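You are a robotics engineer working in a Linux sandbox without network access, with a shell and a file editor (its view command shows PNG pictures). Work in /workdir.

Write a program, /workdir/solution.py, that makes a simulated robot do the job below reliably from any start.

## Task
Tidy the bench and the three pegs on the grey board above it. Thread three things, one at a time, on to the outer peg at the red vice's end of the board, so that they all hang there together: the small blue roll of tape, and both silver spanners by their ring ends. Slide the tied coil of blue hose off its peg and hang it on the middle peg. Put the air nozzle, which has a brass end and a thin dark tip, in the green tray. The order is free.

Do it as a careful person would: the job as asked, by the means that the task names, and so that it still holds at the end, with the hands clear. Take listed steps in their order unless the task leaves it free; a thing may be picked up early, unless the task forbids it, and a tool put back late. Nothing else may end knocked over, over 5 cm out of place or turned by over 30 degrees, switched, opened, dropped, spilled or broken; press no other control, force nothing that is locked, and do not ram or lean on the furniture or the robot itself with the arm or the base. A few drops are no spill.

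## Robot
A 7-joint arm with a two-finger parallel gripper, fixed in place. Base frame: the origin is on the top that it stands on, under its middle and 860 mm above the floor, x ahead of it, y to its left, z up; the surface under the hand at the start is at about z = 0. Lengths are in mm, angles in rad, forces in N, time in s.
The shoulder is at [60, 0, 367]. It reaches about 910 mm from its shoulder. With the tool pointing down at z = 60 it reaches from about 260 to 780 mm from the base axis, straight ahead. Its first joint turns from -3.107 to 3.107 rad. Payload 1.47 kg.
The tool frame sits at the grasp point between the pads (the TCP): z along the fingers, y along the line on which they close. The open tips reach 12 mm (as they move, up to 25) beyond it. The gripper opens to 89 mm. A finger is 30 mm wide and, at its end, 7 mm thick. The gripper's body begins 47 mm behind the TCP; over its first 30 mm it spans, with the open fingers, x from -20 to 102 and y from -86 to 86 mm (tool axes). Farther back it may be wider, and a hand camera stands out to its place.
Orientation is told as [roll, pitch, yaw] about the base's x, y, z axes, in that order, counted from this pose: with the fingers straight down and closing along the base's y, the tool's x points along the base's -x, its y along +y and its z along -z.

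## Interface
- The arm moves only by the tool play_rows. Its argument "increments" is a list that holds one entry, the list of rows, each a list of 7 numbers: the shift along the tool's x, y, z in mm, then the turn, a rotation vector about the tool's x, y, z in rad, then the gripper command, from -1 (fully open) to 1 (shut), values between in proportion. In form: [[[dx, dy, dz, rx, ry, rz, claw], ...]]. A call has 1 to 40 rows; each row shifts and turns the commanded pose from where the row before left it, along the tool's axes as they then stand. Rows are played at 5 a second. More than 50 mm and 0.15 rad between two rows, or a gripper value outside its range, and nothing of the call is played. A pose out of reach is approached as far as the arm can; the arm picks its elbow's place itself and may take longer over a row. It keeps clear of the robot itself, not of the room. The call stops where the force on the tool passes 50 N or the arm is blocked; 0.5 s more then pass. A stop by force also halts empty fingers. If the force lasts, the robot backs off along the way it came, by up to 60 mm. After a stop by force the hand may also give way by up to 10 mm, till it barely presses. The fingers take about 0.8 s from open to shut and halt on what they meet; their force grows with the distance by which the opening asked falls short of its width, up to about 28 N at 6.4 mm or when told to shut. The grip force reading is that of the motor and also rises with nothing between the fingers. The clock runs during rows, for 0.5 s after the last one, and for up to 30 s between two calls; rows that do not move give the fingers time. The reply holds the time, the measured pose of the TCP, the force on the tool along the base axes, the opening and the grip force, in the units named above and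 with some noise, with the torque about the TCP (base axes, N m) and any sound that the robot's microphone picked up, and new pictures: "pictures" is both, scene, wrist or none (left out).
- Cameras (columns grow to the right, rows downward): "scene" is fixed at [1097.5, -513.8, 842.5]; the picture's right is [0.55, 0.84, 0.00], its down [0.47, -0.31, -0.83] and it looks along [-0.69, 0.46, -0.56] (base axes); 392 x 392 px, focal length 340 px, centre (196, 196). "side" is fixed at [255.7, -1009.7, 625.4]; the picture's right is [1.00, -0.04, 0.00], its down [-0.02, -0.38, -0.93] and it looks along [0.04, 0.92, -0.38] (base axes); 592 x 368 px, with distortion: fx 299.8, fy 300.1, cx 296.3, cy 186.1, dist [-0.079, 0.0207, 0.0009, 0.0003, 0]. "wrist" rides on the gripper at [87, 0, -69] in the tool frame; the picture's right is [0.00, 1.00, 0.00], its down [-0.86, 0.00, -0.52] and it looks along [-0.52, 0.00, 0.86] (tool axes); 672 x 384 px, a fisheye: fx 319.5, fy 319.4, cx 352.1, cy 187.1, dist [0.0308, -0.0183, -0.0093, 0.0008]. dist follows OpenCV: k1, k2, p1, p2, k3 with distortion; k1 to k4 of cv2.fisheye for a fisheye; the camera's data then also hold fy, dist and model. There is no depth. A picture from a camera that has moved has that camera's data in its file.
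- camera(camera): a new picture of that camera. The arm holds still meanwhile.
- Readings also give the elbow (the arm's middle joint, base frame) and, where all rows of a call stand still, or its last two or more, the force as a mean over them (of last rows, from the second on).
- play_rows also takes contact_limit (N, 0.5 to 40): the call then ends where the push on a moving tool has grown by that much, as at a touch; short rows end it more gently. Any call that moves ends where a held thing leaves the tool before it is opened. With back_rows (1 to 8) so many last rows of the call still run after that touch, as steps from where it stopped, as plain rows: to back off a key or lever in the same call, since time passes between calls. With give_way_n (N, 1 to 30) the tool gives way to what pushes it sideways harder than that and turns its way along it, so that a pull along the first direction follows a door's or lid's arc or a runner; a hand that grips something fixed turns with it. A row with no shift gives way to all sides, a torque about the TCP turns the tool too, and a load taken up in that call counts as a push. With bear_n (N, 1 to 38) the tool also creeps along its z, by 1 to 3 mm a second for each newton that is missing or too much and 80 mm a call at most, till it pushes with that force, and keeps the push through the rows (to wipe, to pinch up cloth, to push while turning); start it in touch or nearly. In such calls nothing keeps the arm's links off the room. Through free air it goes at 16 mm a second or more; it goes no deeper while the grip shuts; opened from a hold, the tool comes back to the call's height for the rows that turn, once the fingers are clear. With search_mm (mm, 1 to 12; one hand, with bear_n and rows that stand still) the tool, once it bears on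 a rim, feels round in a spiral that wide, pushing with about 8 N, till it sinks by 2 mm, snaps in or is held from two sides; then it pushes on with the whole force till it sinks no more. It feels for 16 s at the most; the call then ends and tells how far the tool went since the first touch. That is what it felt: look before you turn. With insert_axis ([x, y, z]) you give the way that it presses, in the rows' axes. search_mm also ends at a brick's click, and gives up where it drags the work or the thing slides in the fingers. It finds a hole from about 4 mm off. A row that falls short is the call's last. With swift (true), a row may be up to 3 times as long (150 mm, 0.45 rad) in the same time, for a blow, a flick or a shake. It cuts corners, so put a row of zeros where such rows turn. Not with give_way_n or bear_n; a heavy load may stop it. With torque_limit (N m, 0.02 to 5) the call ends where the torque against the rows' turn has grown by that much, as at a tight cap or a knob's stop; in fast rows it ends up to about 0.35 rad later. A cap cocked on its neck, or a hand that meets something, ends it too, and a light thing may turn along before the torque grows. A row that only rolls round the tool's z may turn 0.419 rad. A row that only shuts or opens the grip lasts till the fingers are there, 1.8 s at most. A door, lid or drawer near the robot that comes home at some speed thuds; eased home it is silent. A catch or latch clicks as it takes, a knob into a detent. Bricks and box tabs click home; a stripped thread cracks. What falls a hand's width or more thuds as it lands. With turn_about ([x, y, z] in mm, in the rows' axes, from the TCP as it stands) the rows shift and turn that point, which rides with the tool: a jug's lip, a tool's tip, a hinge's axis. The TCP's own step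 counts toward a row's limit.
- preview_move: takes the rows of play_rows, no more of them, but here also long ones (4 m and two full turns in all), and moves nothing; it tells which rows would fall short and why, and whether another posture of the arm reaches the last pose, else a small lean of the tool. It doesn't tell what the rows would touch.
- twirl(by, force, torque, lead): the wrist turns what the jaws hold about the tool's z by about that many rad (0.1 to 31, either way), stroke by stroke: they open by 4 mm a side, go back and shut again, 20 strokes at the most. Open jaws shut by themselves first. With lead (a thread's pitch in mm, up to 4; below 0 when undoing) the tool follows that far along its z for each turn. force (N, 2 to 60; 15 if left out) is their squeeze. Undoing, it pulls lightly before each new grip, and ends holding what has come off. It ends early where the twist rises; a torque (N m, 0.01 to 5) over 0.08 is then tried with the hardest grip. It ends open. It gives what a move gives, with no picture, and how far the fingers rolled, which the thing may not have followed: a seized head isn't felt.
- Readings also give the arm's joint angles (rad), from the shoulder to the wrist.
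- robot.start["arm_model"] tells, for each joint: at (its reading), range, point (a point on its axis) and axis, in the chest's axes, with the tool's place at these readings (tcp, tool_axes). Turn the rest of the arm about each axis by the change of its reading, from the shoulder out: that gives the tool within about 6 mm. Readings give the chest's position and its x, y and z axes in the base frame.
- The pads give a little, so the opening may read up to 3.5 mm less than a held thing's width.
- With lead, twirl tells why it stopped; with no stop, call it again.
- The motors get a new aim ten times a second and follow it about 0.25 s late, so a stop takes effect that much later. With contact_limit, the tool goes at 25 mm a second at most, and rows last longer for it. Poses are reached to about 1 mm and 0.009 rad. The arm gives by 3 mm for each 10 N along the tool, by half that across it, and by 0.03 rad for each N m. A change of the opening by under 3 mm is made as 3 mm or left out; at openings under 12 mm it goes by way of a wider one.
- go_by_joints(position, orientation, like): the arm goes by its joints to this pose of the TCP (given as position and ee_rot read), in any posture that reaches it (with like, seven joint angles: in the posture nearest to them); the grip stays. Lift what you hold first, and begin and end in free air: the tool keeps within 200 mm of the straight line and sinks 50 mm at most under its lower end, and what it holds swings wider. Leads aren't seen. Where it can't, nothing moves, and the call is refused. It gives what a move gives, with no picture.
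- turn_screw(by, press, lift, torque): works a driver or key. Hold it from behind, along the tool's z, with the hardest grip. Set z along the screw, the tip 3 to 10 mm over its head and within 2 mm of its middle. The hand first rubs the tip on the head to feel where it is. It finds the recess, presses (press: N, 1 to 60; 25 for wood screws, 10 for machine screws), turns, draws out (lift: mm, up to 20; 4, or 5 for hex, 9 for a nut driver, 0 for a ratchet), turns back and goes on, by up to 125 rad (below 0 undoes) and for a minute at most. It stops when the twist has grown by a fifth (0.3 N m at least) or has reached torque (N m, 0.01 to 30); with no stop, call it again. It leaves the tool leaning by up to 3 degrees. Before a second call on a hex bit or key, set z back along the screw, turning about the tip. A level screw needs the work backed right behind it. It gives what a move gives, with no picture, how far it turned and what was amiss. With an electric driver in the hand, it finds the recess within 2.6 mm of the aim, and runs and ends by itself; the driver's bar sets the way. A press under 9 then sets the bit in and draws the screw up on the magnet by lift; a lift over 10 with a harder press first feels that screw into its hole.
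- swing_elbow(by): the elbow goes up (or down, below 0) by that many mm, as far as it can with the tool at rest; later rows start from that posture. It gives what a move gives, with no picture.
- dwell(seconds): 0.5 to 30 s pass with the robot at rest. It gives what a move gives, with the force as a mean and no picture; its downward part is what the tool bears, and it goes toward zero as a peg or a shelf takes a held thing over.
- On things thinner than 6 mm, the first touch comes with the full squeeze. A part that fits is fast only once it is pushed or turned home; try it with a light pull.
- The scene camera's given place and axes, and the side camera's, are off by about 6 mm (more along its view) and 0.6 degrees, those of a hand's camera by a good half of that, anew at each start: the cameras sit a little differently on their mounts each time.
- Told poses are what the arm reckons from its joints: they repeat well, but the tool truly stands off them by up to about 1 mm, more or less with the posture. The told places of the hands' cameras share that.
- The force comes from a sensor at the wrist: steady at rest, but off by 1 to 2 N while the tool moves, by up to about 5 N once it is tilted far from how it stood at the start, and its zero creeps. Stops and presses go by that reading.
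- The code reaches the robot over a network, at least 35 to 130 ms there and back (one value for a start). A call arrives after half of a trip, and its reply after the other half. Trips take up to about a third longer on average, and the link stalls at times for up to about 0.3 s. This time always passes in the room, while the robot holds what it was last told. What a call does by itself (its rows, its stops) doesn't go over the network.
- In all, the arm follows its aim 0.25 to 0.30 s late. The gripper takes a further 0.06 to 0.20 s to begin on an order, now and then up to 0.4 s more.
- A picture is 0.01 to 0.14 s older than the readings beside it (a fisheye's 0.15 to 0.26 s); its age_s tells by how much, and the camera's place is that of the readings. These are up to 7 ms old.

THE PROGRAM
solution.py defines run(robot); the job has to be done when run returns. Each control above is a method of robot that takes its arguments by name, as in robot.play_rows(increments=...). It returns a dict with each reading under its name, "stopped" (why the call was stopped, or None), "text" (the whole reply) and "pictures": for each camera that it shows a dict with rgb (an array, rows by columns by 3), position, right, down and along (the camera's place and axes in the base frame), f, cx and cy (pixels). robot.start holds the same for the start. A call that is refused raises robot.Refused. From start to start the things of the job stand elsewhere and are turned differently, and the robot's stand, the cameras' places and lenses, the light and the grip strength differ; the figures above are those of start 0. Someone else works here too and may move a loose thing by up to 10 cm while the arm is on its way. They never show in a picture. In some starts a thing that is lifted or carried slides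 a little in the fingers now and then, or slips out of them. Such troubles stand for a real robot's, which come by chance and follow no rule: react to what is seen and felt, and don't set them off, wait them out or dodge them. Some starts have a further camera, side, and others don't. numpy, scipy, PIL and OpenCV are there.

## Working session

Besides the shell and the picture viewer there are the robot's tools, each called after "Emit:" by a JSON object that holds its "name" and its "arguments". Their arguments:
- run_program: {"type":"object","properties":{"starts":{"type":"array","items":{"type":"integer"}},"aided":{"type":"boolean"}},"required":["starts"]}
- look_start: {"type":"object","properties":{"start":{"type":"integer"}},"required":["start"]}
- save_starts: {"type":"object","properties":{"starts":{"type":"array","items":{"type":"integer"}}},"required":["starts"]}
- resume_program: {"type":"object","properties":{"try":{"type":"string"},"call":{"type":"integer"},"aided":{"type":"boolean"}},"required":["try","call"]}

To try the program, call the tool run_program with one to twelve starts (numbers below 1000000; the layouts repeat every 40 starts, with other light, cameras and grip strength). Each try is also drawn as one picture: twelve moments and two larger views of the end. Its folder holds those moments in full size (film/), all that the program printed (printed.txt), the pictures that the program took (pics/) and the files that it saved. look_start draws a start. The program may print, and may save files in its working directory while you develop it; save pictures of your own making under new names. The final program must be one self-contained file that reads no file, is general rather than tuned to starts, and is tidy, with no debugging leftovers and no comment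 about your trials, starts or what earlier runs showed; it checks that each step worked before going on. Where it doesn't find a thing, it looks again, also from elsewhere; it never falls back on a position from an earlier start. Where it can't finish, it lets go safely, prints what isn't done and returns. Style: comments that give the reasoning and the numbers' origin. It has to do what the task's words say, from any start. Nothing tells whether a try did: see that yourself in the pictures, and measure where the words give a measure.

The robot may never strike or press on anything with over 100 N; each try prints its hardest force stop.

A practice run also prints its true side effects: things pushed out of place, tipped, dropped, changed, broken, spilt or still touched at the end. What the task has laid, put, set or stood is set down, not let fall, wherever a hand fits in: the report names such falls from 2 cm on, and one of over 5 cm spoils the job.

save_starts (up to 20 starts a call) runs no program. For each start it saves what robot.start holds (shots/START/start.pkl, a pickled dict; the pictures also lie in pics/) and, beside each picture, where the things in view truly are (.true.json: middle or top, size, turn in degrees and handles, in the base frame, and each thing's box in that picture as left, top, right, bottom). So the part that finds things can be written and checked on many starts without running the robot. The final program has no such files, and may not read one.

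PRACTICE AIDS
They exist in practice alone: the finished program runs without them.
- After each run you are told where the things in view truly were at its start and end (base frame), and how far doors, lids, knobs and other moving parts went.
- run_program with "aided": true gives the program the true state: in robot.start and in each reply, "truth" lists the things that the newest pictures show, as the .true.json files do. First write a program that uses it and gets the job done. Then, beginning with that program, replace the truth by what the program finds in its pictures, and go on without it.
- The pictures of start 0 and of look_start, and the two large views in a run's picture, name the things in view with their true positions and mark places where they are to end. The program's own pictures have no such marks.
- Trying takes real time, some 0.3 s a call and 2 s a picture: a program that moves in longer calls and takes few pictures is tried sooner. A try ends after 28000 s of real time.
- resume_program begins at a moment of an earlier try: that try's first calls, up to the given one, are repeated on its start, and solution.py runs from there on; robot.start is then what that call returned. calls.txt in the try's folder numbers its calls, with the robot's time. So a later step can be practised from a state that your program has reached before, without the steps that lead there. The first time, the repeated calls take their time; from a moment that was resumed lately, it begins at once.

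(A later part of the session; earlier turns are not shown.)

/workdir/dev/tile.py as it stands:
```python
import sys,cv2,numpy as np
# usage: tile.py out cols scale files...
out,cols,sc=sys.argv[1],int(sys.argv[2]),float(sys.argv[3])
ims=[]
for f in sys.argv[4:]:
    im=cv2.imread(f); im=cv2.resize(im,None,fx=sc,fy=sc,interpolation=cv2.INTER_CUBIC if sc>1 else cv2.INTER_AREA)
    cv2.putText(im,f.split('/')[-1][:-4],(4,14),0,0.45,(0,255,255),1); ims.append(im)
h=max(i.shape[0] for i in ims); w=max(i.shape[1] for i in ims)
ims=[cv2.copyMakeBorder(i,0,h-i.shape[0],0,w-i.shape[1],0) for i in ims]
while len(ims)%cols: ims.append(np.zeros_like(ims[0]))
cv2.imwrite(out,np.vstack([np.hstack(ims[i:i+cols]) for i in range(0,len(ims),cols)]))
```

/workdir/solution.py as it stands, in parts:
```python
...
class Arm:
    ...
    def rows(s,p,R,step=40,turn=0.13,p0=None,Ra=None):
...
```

View /workdir/dev/a.png

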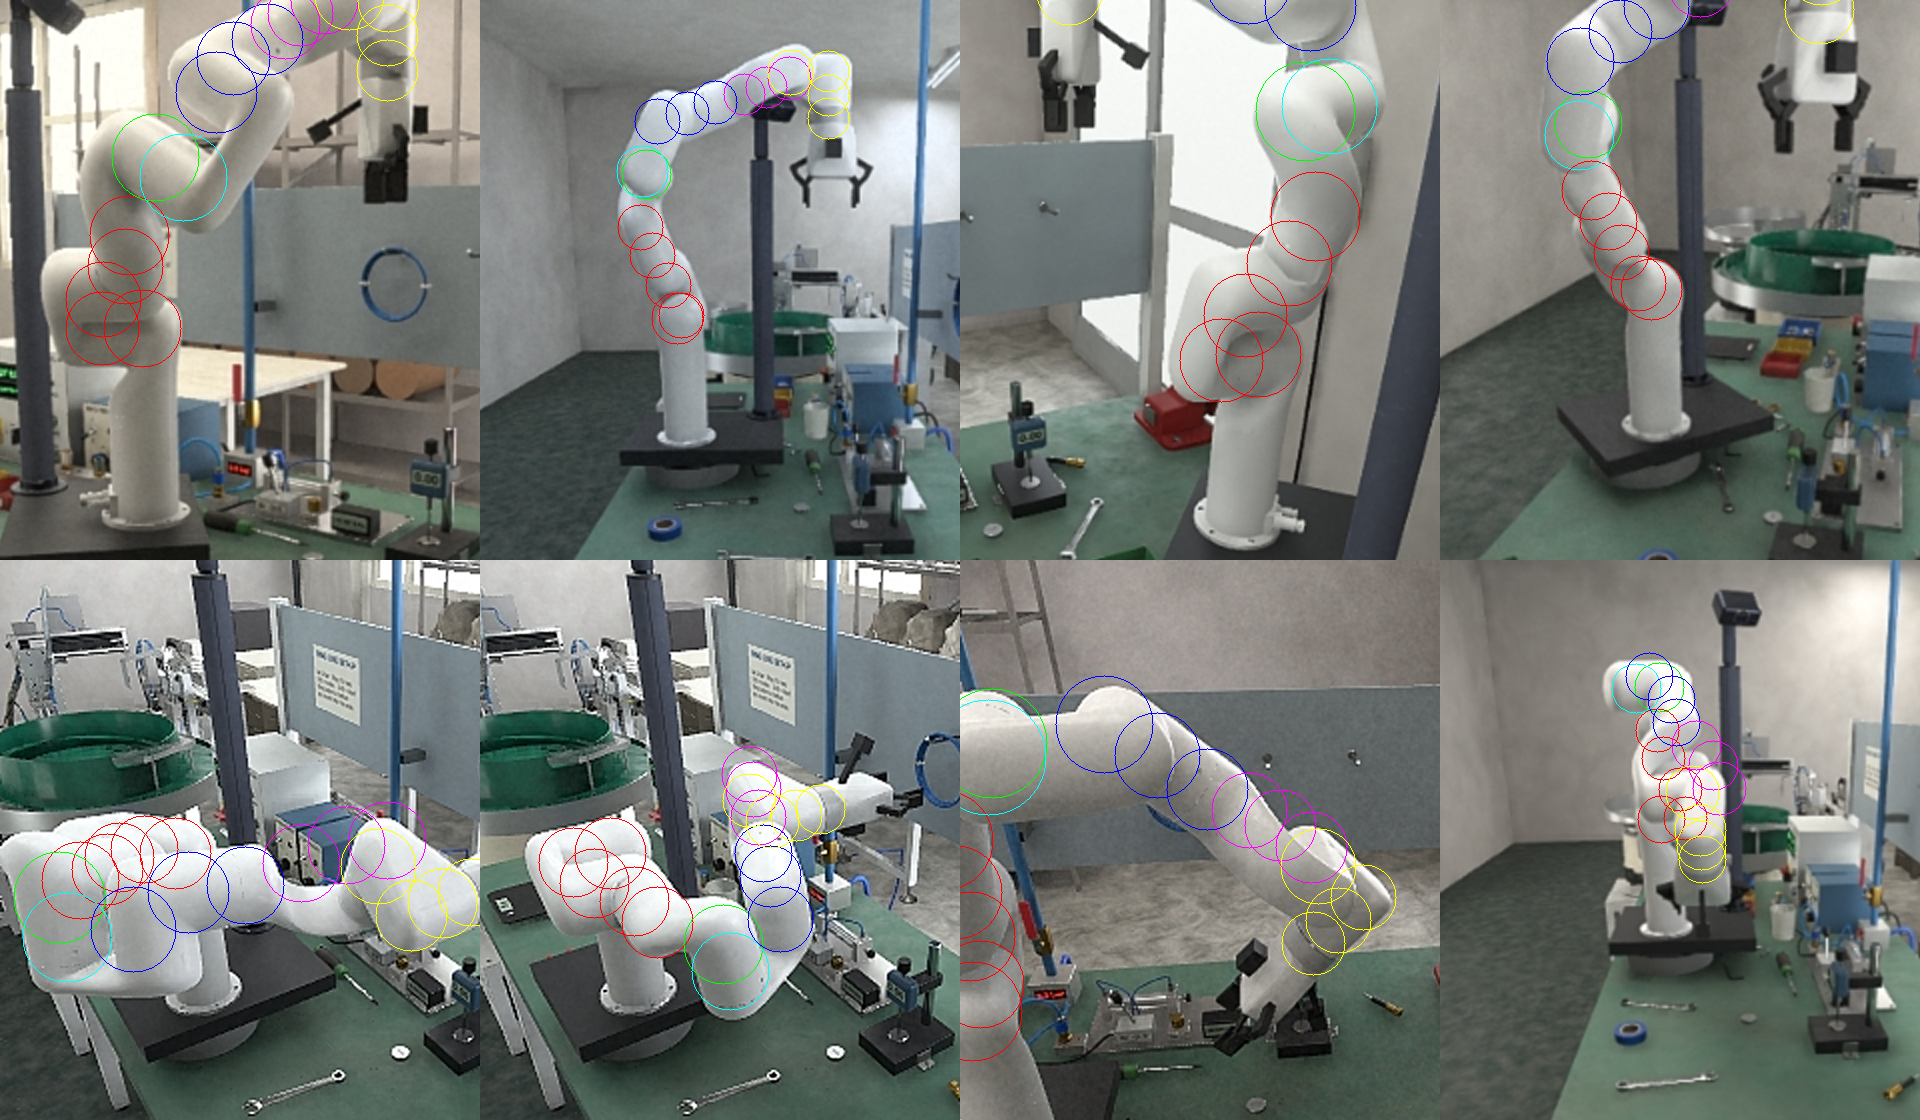

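```bash
mkdir -p /workdir/src; cd /workdir/src; cat > 10_head.py <<'E'
"""Tidies the bench: moves the hose coil, hangs the spanners and the tape, puts the nozzle in the tray.

Everything is found with the hand's camera. Lengths are in mm, angles in rad unless a name or a
comment says degrees, forces in N. The sizes of things were measured in rectified pictures.
"""
import itertools

import cv2
import numpy as np
from scipy import ndimage, optimize
from scipy.spatial.transform import Rotation

UP = np.array([0.0, 0.0, 1.0])
TOOL_AT_ZERO = np.diag([-1.0, 1.0, -1.0])  # the tool's axes where roll, pitch and yaw read zero
DEG = np.pi / 180


class Failed(Exception):
    """A step did not work; its text says what was seen or felt."""


# ---------------------------------------------------------------------------------- geometry

def unit(v):
    v = np.asarray(v, float)
    return v / np.linalg.norm(v, axis=-1, keepdims=True)


def heading(angle):
    return np.array([np.cos(angle), np.sin(angle), 0.0])


def bearing(v):
    return np.arctan2(v[1], v[0])


def turn(vector):
    return Rotation.from_rotvec(vector).as_matrix()


def turn_between(a, b):
    """The rotation vector, in the axes a, that brings a to b."""
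    return Rotation.from_matrix(a.T @ b).as_rotvec()


def tool_axes(z, x):
    """The tool's axes (as columns) with the fingers along z and the camera on the side of x."""
    z = unit(z)
    x = unit(x - z * np.dot(x, z))
    return np.column_stack([x, np.cross(z, x), z])


def between(a, b, step, angle):
    """Poses from a (left out) to b in a straight line, at most step and angle apart."""
    shift, spin = b[0] - a[0], turn_between(a[1], b[1])
    n = max(1, int(np.ceil(max(np.linalg.norm(shift) / step, np.linalg.norm(spin) / angle))))
    return [(a[0] + shift * k / n, a[1] @ turn(spin * k / n)) for k in range(1, n + 1)]


def through(poses, step, angle):
    return [pose for a, b in zip(poses, poses[1:]) for pose in between(a, b, step, angle)]


def circle(centre, radius, e1, e2, n=48):
    a = np.arange(n)[:, None] * 2 * np.pi / n
    return centre + radius * (np.cos(a) * e1 + np.sin(a) * e2)

E
cat > 20_model.py <<'E'

# ------------------------------------------------------------------------- the robot's shape

OPEN = 88.8           # the widest opening, as it reads
TRANSIT_Z = 250.0     # the tallest thing on the bench, the gauge's column, ends about 25 mm lower
PLATE = np.array([[-140.0, -120.0, 62.0], [140.0, 220.0, 106.0]])  # the robot's own base plate
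MAST = np.array([-100.0, 180.0])                                   # and its own camera mast


def tip_reach(opening):
    """How far the fingertips stand beyond the TCP; felt on a flat top at these openings."""
    return float(np.interp(opening, [0, 13, 27, 45, 62, OPEN], [24.4, 25.3, 25.3, 23.6, 20.9, 12.3]))


def hand_spheres(opening):
    """The hand as spheres (x, y, z, radius in the tool frame): fingers, links, body, camera."""
    tip, half = tip_reach(opening), opening / 2
    knuckle_y = np.interp(opening, [0, 44, OPEN], [46, 60, 75])
    knuckle_z = np.interp(opening, [0, 44, OPEN], [-42, -52, -68])
    spheres = [(-42, 0, -92, 19), (-42, 0, -110, 19), (92, 0, -83, 20), (60, 0, -106, 12), (0, 0, -76, 27)]
    for s in (-1, 1):
        for x in (-11, 0, 11):
            spheres += [(x, s * (half + 3.5), tip - 4, 4), (x * 0.8, s * (half + 7), tip - 17, 7),
                        (x * 0.8, s * (half + 7), tip - 32, 7)]
        spheres += [(0, s * (half + 11), tip - 50, 14), (0, s * knuckle_y, knuckle_z, 12),
                    (0, s * (half + 11 + knuckle_y) / 2, (tip - 50 + knuckle_z) / 2, 12),
                    (0, s * 27, -76, 27), (0, s * 16, -118, 35), (15, s * 43, -58, 10), (-15, s * 43, -58, 10)]
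    return np.array(spheres, float)


def clear_of_stand(centres, radii):
    """How far spheres stay from the robot's plate, foot, column and mast."""
    x, y, z = np.moveaxis(centres, -1, 0)
    plate = np.linalg.norm(centres - np.clip(centres, PLATE[0], PLATE[1]), axis=-1)
    foot = np.hypot(np.maximum(np.hypot(x, y) - 100, 0), np.maximum(z - PLATE[0, 2], 0))
    column = np.hypot(np.hypot(x - 60, y), np.maximum(z - 367, 0)) - 48
    from_mast = np.hypot(x - MAST[0], y - MAST[1])
    mast = np.minimum(np.hypot(from_mast, np.maximum(z - 830, 0)) - 32, np.hypot(from_mast, z - 870) - 65)
    return np.minimum.reduce([plate, foot, column, mast]) - radii


class Kinematics:
    """The arm's model; every method takes many postures at once."""

    SHOULDER = slice(0, 4)    # spheres that turn on the column
    UPPER_ARM = slice(0, 10)
    FOREARM = slice(10, 15)
    WRIST = 15                # this sphere and all after it ride with the wrist or the hand
    HAND = 19

    def __init__(self, start):
        model = start["arm_model"]
        chest, origin = np.array(start["chest axes"]).T, np.array(start["chest position"])
        self.at = np.array(model["at"])
        self.axes = unit(np.array(model["axis"]) @ chest.T)
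        self.points = np.array(model["point"]) @ chest.T + origin
        self.tcp = chest @ model["tcp"] + origin
        self.tool = chest @ np.array(model["tool_axes"]).T
        self.shoulder = self.points[1]
        self.low, self.high = np.array(model["range"]).T + [[0.06], [-0.06]]
        self.low[3] = 0.56  # the elbow is straight at 0.40; nearer to that the arm follows rows badly
        self.cross = np.array([np.cross(np.eye(3), axis) for axis in self.axes])

    def forward(self, q):
        """The TCP, the tool's axes, and each joint's axis and a point on it."""
        q = np.atleast_2d(q)
        rotation, shift = np.tile(np.eye(3), (len(q), 1, 1)), np.zeros((len(q), 3))
        axes, points = [], []
        for j, k in enumerate(self.cross):
            axes.append(rotation @ self.axes[j])
            points.append(rotation @ self.points[j] + shift)
            a = (q[:, j] - self.at[j])[:, None, None]
            rotation = rotation @ (np.eye(3) + np.sin(a) * k + (1 - np.cos(a)) * (k @ k))
            shift = points[-1] - rotation @ self.points[j]
        return rotation @ self.tcp + shift, rotation @ self.tool, np.array(axes), np.array(points)

    def inverse(self, pose, q, rounds):
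        """Least-norm steps toward the pose, as the arm itself takes them; also tells which arrive."""
        for _ in range(rounds):
            tcp, tool, axes, points = self.forward(q)
            spin = Rotation.from_matrix(pose[1] @ tool.transpose(0, 2, 1)).as_rotvec()
            error = np.hstack([(pose[0] - tcp) / 300, spin])  # 300 mm weigh as much as 1 rad
            jacobian = np.concatenate([np.cross(axes, tcp - points) / 300, axes], 2).transpose(1, 0, 2)
            damped = jacobian.transpose(0, 2, 1) @ jacobian + 2e-4 * np.eye(6)
            step = (jacobian @ np.linalg.solve(damped, error[..., None]))[..., 0]
            step /= np.maximum(1, 2 * np.abs(step).max(1, keepdims=True))
            q = np.clip(q + step, self.low, self.high)
        return q, np.linalg.norm(error, axis=1) < 3e-3

    def spheres(self, q, hand):
        """Centres and radii of spheres that cover the moving links and the hand."""
        tcp, tool, a, p = self.forward(q)
        shoulder, elbow, wrist = p[1], p[3], p[4]
        knee = wrist - 280 * a[4]
        links = [(shoulder + along * a[2] + aside * a[1], r) for along, aside, r in
                 ((0, 80, 45), (60, 80, 45), (110, 55, 48), (150, 10, 46), (215, 0, 48))]
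        links += [(elbow, 48), (elbow - 80 * a[3], 46), ((elbow + knee) / 2 - 80 * a[3], 46),
                  (knee - 70 * a[3], 46), (knee, 46)]
        links += [(wrist - back * a[4] - aside * a[5], r) for back, aside, r in
                  ((220, 0, 43), (160, 0, 42), (100, 25, 40), (50, 50, 38), (0, 50, 40))]
        links += [(wrist, 42)] + [(tcp - back * tool[:, :, 2], 41) for back in (260, 210, 165)]
        centres = np.concatenate([np.stack([c for c, _ in links], 1),
                                  tcp[:, None] + hand[:, :3] @ tool.transpose(0, 2, 1)], 1)
        return centres, np.concatenate([[r for _, r in links], hand[:, 3]])

    def clearance(self, q, hand, room):
        """The least gap of each posture to the robot itself and to the room."""
        centres, radii = self.spheres(q, hand)

        def gap(a, b):
            apart = np.linalg.norm(centres[:, a, None] - centres[:, None, b], axis=-1)
            return (apart - radii[a, None] - radii[b]).min((1, 2))

        moving = slice(self.SHOULDER.stop, None)
        return np.minimum.reduce([
            clear_of_stand(centres[:, moving], radii[moving]).min(1),
            room(centres[:, moving], radii[moving]).min(1),
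            gap(slice(self.FOREARM.start + 1, None), self.SHOULDER),
            gap(slice(self.WRIST, None), self.UPPER_ARM),
            gap(slice(self.HAND, None), self.FOREARM) + 10])  # these two are built to pass closely

E
cat > 30_arm.py <<'E'

# ------------------------------------------------------------------------------------ moving

class Arm:
    """Moves the robot and remembers its last reading."""

    def __init__(self, robot):
        self.robot = robot
        self.reading = robot.start
        self.model = Kinematics(robot.start)
        self.random = np.random.default_rng(0)
        self.claw = -1.0
        self.load = np.zeros((0, 4))  # spheres round what the hand carries

    @property
    def pose(self):
        angles = Rotation.from_euler("xyz", self.reading["ee_rot"])
        return np.array(self.reading["position"], float), angles.as_matrix() @ TOOL_AT_ZERO

    @property
    def joints(self):
        return np.array(self.reading["joint angles"], float)

    @property
    def opening(self):
        return self.reading["width"]

    @property
    def force(self):
        return np.array(self.reading["force"], float)

    def hand(self, opening=None):
        return np.vstack([hand_spheres(self.opening if opening is None else opening), self.load])

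    def play(self, rows, **options):
        """Plays the rows; returns why they were stopped, or None."""
        for first in range(0, len(rows), 40):
            self.reading = self.robot.play_rows(increments=[rows[first:first + 40]], **options)
            if self.reading["stopped"]:
                return self.reading["stopped"]
        return None

    def follow(self, poses, step=30.0, angle=0.12, **options):
        """Goes through the poses in straight lines; a row lasts 0.2 s, so step sets the speed."""
        rows, (position, axes) = [], self.pose
        for to, to_axes in through([self.pose] + list(poses), step, angle):
            rows.append([*map(float, axes.T @ (to - position)), *map(float, turn_between(axes, to_axes)), self.claw])
            position, axes = to, to_axes
        return self.play(rows, **options)

    def go(self, poses, **options):
        """As follow, through what should be free air."""
        stopped = self.follow(poses, **options)
        if stopped:
            raise Failed(stopped)
        if np.linalg.norm(self.pose[0] - poses[-1][0]) > 8:
            raise Failed("the arm fell short of its aim")

    def shifted(self, shift):
        position, axes = self.pose
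        return position + shift, axes

    def set_opening(self, opening):
        self.claw = float(np.clip(1 - 2 * opening / OPEN, -1, 1))
        self.play([[0.0] * 6 + [self.claw]])
        return self.opening

    def postures(self, poses, room, opening=None, seeds=120):
        """Ways to go through the poses in straight lines, best first.

        Each is (cost, least gap, posture at the first pose). They are solved at the last pose, the
        hardest one, and traced back from there.
        """
        model, hand = self.model, self.hand(opening)
        q = self.random.uniform(model.low, model.high, (seeds, 7))
        q[:seeds // 4] = np.clip(self.joints + self.random.normal(0, 0.4, (seeds // 4, 7)), model.low, model.high)
        q[0] = self.joints
        q, alive = model.inverse(poses[-1], q, 40)
        q = q[alive]
        gap, slack, jerk = np.full(len(q), np.inf), np.full(len(q), np.inf), np.zeros(len(q))
        for pose in [poses[-1]] + through(poses[::-1], 30, 0.12):
            if not len(q):
                return []
            before = q
            q, alive = model.inverse(pose, q, 4)
            gap = np.minimum(gap, model.clearance(q, hand, room))
            slack = np.minimum(slack, np.minimum(q - model.low, model.high - q).min(1))
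            jerk = np.maximum(jerk, np.abs(q - before).max(1))  # large near a singular posture
            alive &= (gap > 0) & (slack > 1e-3)
            q, gap, slack, jerk = q[alive], gap[alive], slack[alive], jerk[alive]
        if not len(q):
            return []
        elbow_z = model.forward(q)[3][3][:, 2]
        cost = (0.25 * np.linalg.norm(q - self.joints, axis=1) + np.maximum(0, 40 - gap) / 15
                + 6 * np.maximum(0, 0.25 - slack) + 6 * np.maximum(0, jerk - 0.2) - elbow_z / 200)
        return [(cost[i], gap[i], q[i]) for i in np.argsort(cost)]

    def route(self, goal, room):
        """Postures that lead to the goal by straight lines in joint space, or None."""
        model, hand, here = self.model, self.hand(), self.joints
        ends = model.clearance(np.array([here, goal]), hand, room)

        def free(a, b):
            q = np.linspace(a, b, int(np.abs(b - a).max() / 0.05) + 2)
            # 20 mm of gap are asked for, less only while leaving or nearing a tight end.
            need = np.minimum(20, np.minimum(ends[0] - 3 + 40 * np.abs(q - here).max(1),
                                             ends[1] - 3 + 40 * np.abs(q - goal).max(1)))
            return (model.clearance(q, hand, room) > need).all()

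        if free(here, goal):
            return [goal]
        vias = here + self.random.uniform(0, 1, (600, 1)) * (goal - here)
        vias += self.random.normal(0, 1, (600, 7)) * self.random.uniform(0.15, 0.9, (600, 1))
        vias = np.clip(vias, model.low, model.high)
        vias = vias[model.clearance(vias, hand, room) > 35]
        vias = vias[np.argsort(np.linalg.norm(vias - here, axis=1) + np.linalg.norm(vias - goal, axis=1))]
        leaving, nearing = [], []
        for via in vias[:60]:
            leaves, nears = free(here, via), free(via, goal)
            if leaves and nears:
                return [via, goal]
            leaving += [via] * bool(leaves)
            nearing += [via] * bool(nears)
        for a, b in itertools.product(leaving[:6], nearing[:6]):
            if free(a, b):
                return [a, b, goal]
        return None

    def swing(self, goal):
        """A straight line in joint space, cut into pieces that go_by_joints takes as they are."""
        path = self.model.forward(np.linspace(self.joints, goal, 21))[0]
        aside = np.linalg.norm(path - np.linspace(path[0], path[-1], 21), axis=1).max()
        if aside > 150 or min(path[0, 2], path[-1, 2]) - path[:, 2].min() > 30:
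            self.swing((self.joints + goal) / 2)
            return self.swing(goal)
        tcp, tool = (x[0] for x in self.model.forward(goal)[:2])
        angles = Rotation.from_matrix(tool @ TOOL_AT_ZERO.T).as_euler("xyz")
        self.reading = self.robot.go_by_joints(position=tcp.tolist(), orientation=angles.tolist(), like=goal.tolist())
        if self.reading["stopped"]:
            raise Failed(self.reading["stopped"])

    def travel(self, postures, room):
        """Goes to the first of these postures that a free route leads to; False if there is none."""
        for _, _, goal in postures[:24:3]:
            route = self.route(goal, room)
            if route is None:
                continue
            try:
                for q in route:
                    self.swing(q)
            except self.robot.Refused:
                continue
            return True
        return False

E
cat > 40_view.py <<'E'

# ---------------------------------------------------------------------------------- pictures

class View:
    """A picture of the hand's fisheye camera, with the tool's pose at that time."""

    def __init__(self, picture, pose, opening, mount):
        self.picture, self.pose, self.opening = picture, pose, opening
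        self.rgb = picture["rgb"].astype(np.float32)
        self.focal = np.array([picture["f"], picture["fy"]])
        self.centre = np.array([picture["cx"], picture["cy"]])
        self.remount(mount)

    def remount(self, mount):
        """Corrects the told place of the camera by a shift and a turn in the tool's axes."""
        u, _, v = np.linalg.svd(np.array([self.picture[k] for k in ("right", "down", "along")]))
        self.position = self.picture["position"] + self.pose[1] @ mount[:3]
        self.axes = u @ v @ turn(self.pose[1] @ mount[3:]).T

    def stretch(self, angle):
        k, a = self.picture["dist"], angle * angle
        return 1 + a * (k[0] + a * (k[1] + a * (k[2] + a * k[3])))

    def project(self, points):
        q = (points - self.position) @ self.axes.T
        radius = np.hypot(q[..., 0], q[..., 1]) + 1e-9
        angle = np.minimum(np.arctan2(radius, q[..., 2]), 1.35)  # beyond the lens's circle anyway
        return self.centre + self.focal * q[..., :2] * (angle * self.stretch(angle) / radius)[..., None]

    def rays(self, pixels):
        xy = (np.asarray(pixels, float) - self.centre) / self.focal
        angle = radius = np.linalg.norm(xy, axis=-1, keepdims=True) + 1e-9
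        for _ in range(6):
            angle = radius / self.stretch(np.minimum(angle, 1.35))
        return np.concatenate([np.sin(angle) * xy / radius, np.cos(angle)], -1) @ self.axes

    def on_plane(self, pixels, point, normal):
        rays = self.rays(pixels)
        return self.position + rays * (np.dot(point - self.position, normal) / (rays @ normal))[..., None]

    def sample(self, image, points):
        """The values of an image of this view's size where the points show; zero outside it."""
        pixels = self.project(points).astype(np.float32)
        grid = pixels if pixels.ndim == 3 else pixels[None]
        values = cv2.remap(image, grid, None, cv2.INTER_LINEAR)
        return values if pixels.ndim == 3 else values[0]

E
cat > ../dev/collect.py <<'E'
import pickle
def run(robot):
    arm=Arm(robot); T={}; data=[]
    for t in robot.start['truth']: T.setdefault(t['name'],[]).append(t)
    yaw=T['right peg'][0]['yaw']*DEG; u=heading(yaw); n=np.cross(UP,u)
    top=np.array(T['right peg'][0]['top']); bend=top-20*n-3*UP; coil=np.array(T['tied hose coil'][0]['centre'])
    def room(c,r,near=False):
        d=(bend-c)@n; s=(c-bend)@u
        pipe=np.hypot(np.maximum(s+320+170,0),np.maximum(d-70,0))
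        return np.minimum.reduce([c[...,2]-TRANSIT_Z,d+(45 if near else -15),pipe])-r
    def shot(tag):
        p=robot.camera(camera='wrist')['pictures']['wrist']; data.append((tag,p,arm.pose,arm.opening,arm.joints))
    def campose(cam,az,pitch):
        R=tool_axes(heading(az)*np.cos(pitch)-UP*np.sin(pitch),UP if pitch<1.5 else heading(az)); return cam-R@[87,0,-69],R
    def visit(tag,pose,near=False):
        ok=arm.travel(arm.postures([pose],lambda c,r:room(c,r,near)),lambda c,r:room(c,r,near))
        print(tag,ok,np.round(arm.joints,2),arm.reading['time'])
        if ok: shot(tag)
    data.append(('start',robot.start['pictures']['wrist'],arm.pose,arm.opening,arm.joints))
    arm.set_opening(8)
    S=arm.model.shoulder*[1,1,0]; a0=bearing(arm.pose[0]-S)
    for k in (0,1,-1):
        a=a0+k*70*DEG; visit('search',campose(S+heading(a)*270+UP*680,a,20*DEG))
    an=bearing(n)
    visit('board',campose(coil-260*n+UP*200,an,12*DEG))
    visit('board',campose(coil-230*n+UP*160+u*240,an,12*DEG))
    for az,el in ((-40,20),(-40,45),(40,45),(40,20)):
        az*=DEG; el*=DEG
        cam=bend+140*(-np.cos(el)*np.cos(az)*n+np.cos(el)*np.sin(az)*u+np.sin(el)*UP)
        pose=campose(cam,an+az/2,el-20*DEG)
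        if az<0 and el<.5: visit('pre',(pose[0]-60*n,pose[1]))
        arm.go([pose]); shot('peg')
    arm.go([arm.shifted(-80*n)])
    mid=top-160*u
    for uu,nn in ((350,-200),(350,-560),(100,-350),(100,-620),(-120,-330)):
        P=mid+uu*u+nn*n; d=P-S; d[2]=0; r=np.clip(np.linalg.norm(d),300,600); d=unit(d)
        R=tool_axes(-UP*np.cos(25*DEG)-d*np.sin(25*DEG)*(-1 if r>450 else 1),d*(1 if r>450 else -1)) if 0 else tool_axes(-UP,d)
        visit('bench',(S+d*r+UP*400,R))
    pickle.dump((robot.start['truth'],data),open('data.pkl','wb'))
E
cd ..; cat src/10_head.py src/20_model.py src/30_arm.py src/40_view.py dev/collect.py > solution.py
```

```text
(no output)
```

Emit:
{"name": "run_program", "arguments": {"starts": [34], "aided": true}}

```text
start 34: the program ran to its end; ended at 40 s after 35 calls; force stops 0; side effects: none; picture: runs/005_start34/film.png
truly, at the start (base frame, mm): insulating tape middle [327.0, -131.0, 10.0], turned -149.0 degrees; right peg top [672.0, 149.0, 463.0], turned -45.0 degrees; spanner middle [169.0, 77.0, 4.0], turned 158.0 degrees; spanner middle [428.0, -109.0, 4.0], turned -45.0 degrees; tied hose coil middle [447.0, 377.0, 405.0], turned -45.0 degrees; middle peg top [559.0, 262.0, 463.0], turned -45.0 degrees; brass air nozzle middle [542.0, 213.0, 7.0], turned 150.0 degrees; green pass tray middle [260.0, -372.0, 15.0], turned 87.0 degrees
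truly, at the end (base frame, mm): insulating tape middle [327.0, -131.0, 10.0], turned -149.0 degrees; right peg top [672.0, 149.0, 463.0], turned -45.0 degrees; spanner middle [169.0, 77.0, 4.0], turned 158.0 degrees; spanner middle [428.0, -109.0, 4.0], turned -45.0 degrees; tied hose coil middle [447.0, 377.0, 405.0], turned -45.0 degrees; middle peg top [559.0, 262.0, 463.0], turned -45.0 degrees; brass air nozzle middle [542.0, 213.0, 7.0], turned 150.0 degrees; green pass tray middle [260.0, -372.0, 15.0], turned 87.0 degrees; gauge plunger middle [417.0, 78.0, 125.0], slid to -0.0 (shut 0.0, open 40.0); hand valve lever middle [212.0, 335.0, 94.0], turned to -20.0 degrees (shut -20.0, open 20.0); throttle knob middle [279.0, 265.0, 41.0], turned to 90.0 degrees (shut -90.0, open 90.0); test cylinder rod middle [321.0, 330.0, 40.0], slid to 0.0 (shut 0.0, open 60.0); steel setting disc middle [308.0, 96.0, 5.0], turned -45.0 degrees; flat screwdriver middle [170.0, 240.0, 15.0], turned -42.0 degrees
truly, parts that move: gauge plunger slides from 0 (shut) to 40 (open) mm: -0 at the start, -0 to -0 on the way, -0 at the end; hand valve lever turns from -20 (shut) to 20 (open) degrees: -20 at the start, -20 to -20 on the way, -20 at the end; vice jaw slides from 0 (shut) to 80 (open) mm: -0 at the start, -0 to -0 on the way, -0 at the end; vice screw bar turns from 0 (shut) to 200 (open) degrees: -0 at the start, -0 to -0 on the way, -0 at the end; throttle knob turns from -90 (shut) to 90 (open) degrees: 90 at the start, 90 to 90 on the way, 90 at the end; test cylinder rod slides from 0 (shut) to 60 (open) mm: 0 at the start, 0 to 0 on the way, 0 at the end
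search True [ 0.93 -1.   -0.01  2.42  2.24 -0.81 -2.19] 7.3
search True [ 1.92 -0.99  0.02  2.36  2.49 -0.69 -2.44] 9.3
search True [ 0.04 -1.03 -0.1   2.46  2.   -1.03 -1.97] 13.1
board True [ 0.98 -1.12  0.19  2.79  2.14 -0.29 -1.93] 15.1
board True [-0.11 -0.6  -0.05  2.65  1.66  0.9  -2.02] 17.4
solution.py:406: UserWarning: Gimbal lock detected. Setting third angle to zero since it is not possible to uniquely determine all angles.
  ok=arm.travel(arm.postures([pose],lambda c,r:room(c,r,near)),lambda c,r:room(c,r,near))
pre True [-0.06 -0.37  0.18  2.66  2.67  0.8  -2.73] 19.5
bench True [ 0.09  0.48 -0.42  1.22  0.19  1.48 -0.11] 30.8
bench True [-0.2   0.17 -0.68  1.67  0.11  1.35 -0.07] 33.0
bench True [-0.05 -0.52 -0.1   2.32 -0.05  1.34  0.05] 35.5
bench True [-0.5  -0.7  -0.42  2.38 -0.28  1.42  0.29] 37.6
bench True [ 0.41 -0.62  0.11  2.38  0.06  1.38 -0.07] 40.4
```

```bash
cd /workdir; R=runs/005_start34; python3 dev/tile.py dev/a.png 4 0.7 $(ls $R/pics/*wrist.png)
```

```text
(no output)
```

View /workdir/dev/a.png

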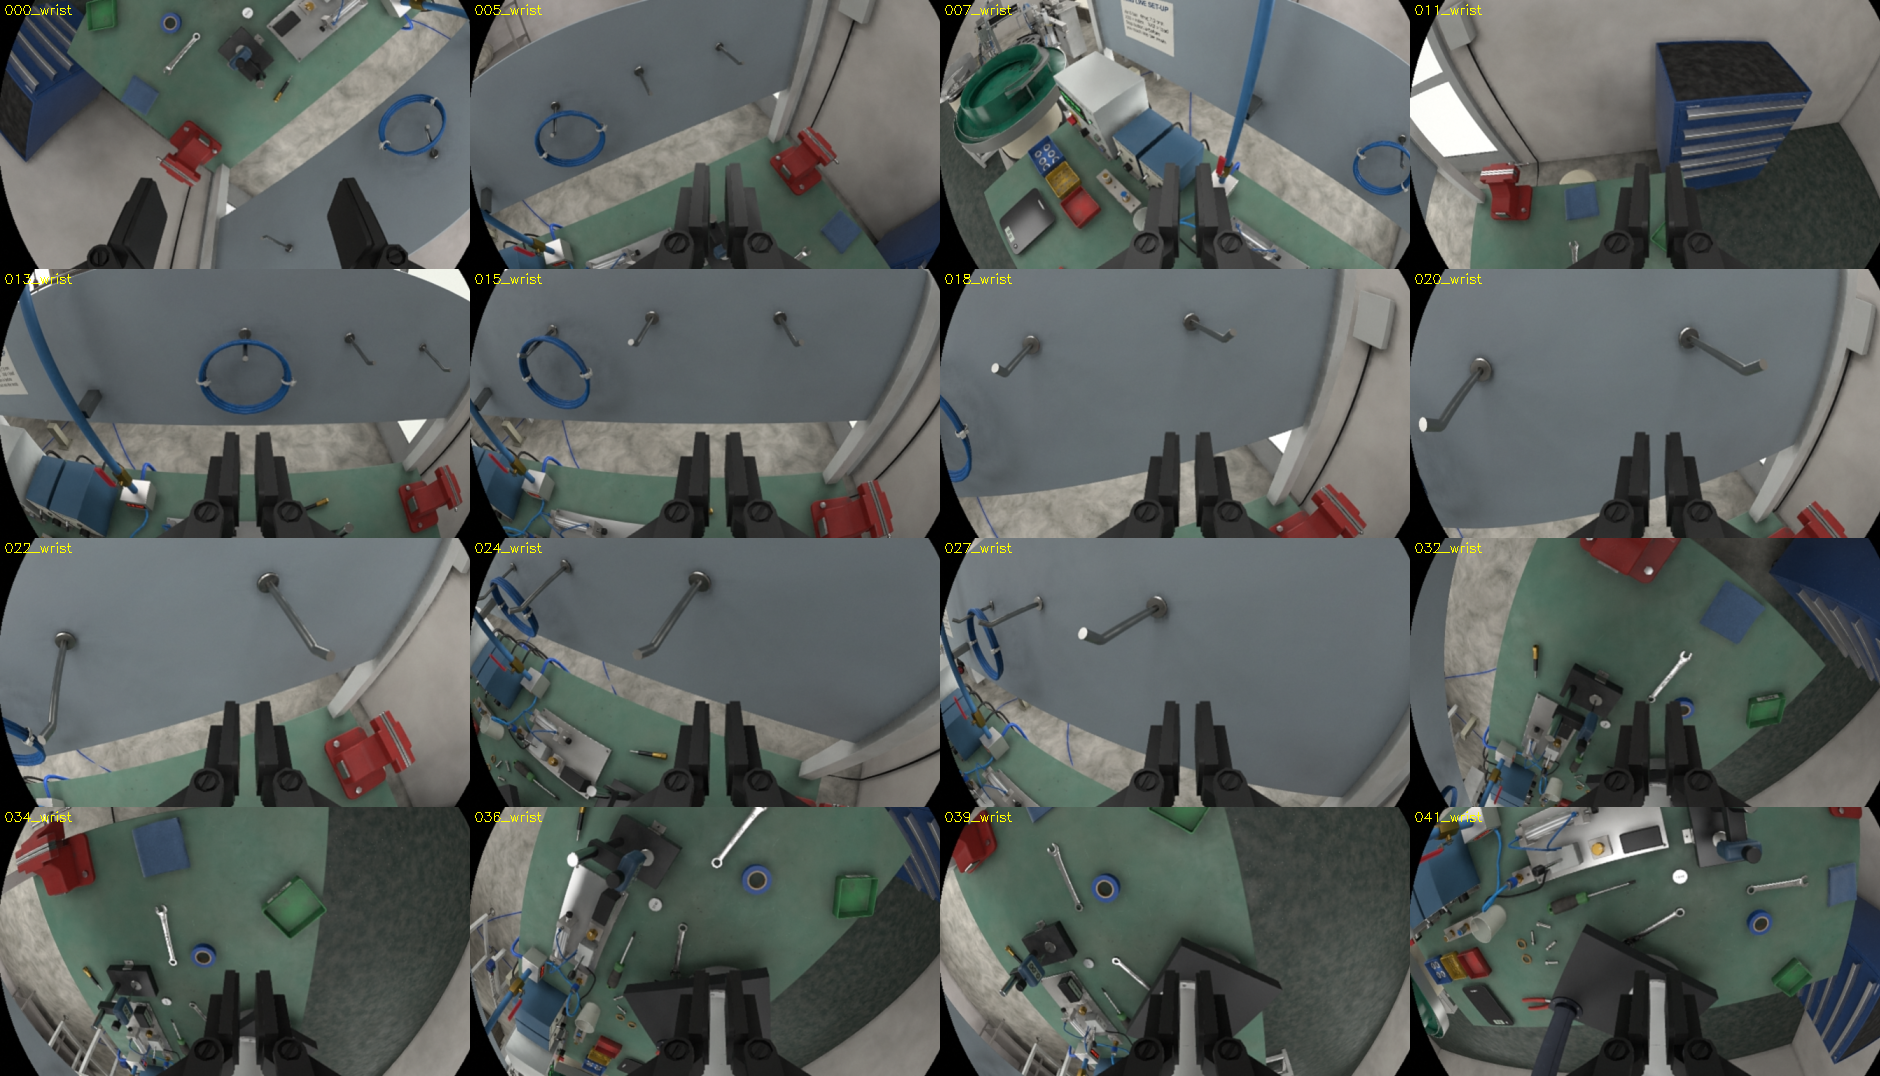

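```bash
cd /workdir; python3 - <<'E'
import re
s=open('src/30_arm.py').read()
s=s.replace('''        angles = Rotation.from_matrix(tool @ TOOL_AT_ZERO.T).as_euler("xyz")
        self.reading = self.robot.go_by_joints(position=tcp.tolist(), orientation=angles.tolist(), like=goal.tolist())''','''        self.reading = self.robot.go_by_joints(position=tcp.tolist(), orientation=roll_pitch_yaw(tool),
                                               like=goal.tolist())''')
open('src/30_arm.py','w').write(s)
s=open('src/10_head.py').read()
s=s.replace('''def between(a''','''def roll_pitch_yaw(axes):
    """The tool's orientation as the robot takes it; the roll is what remains, so a level tool is no trouble."""
    m = axes @ TOOL_AT_ZERO
    yaw, pitch = bearing(m[:, 0]), np.arctan2(-m[2, 0], np.hypot(m[0, 0], m[1, 0]))
    rest = turn([0, -pitch, 0]) @ turn([0, 0, -yaw]) @ m
    return [float(np.arctan2(rest[2, 1], rest[1, 1])), float(pitch), float(yaw)]


def between(a''')
open('src/10_head.py','w').write(s)
s=open('dev/collect.py').read()
s=s.replace("    mid=top-160*u\n","    mid=top-160*u; arm.set_opening(89)\n")
s=s.replace("print(tag,ok,np.round(arm.joints,2),arm.reading['time'])","if not ok: print(tag,'FAILED')")
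s=s.replace("    for t in robot.start['truth']: T.setdefault(t['name'],[]).append(t)\n","    for t in robot.start['truth']: T.setdefault(t['name'],[]).append(t)\n")
open('dev/collect.py','w').write(s)
E
cat src/10_head.py src/20_model.py src/30_arm.py src/40_view.py dev/collect.py > solution.py
```

```text
(no output)
```

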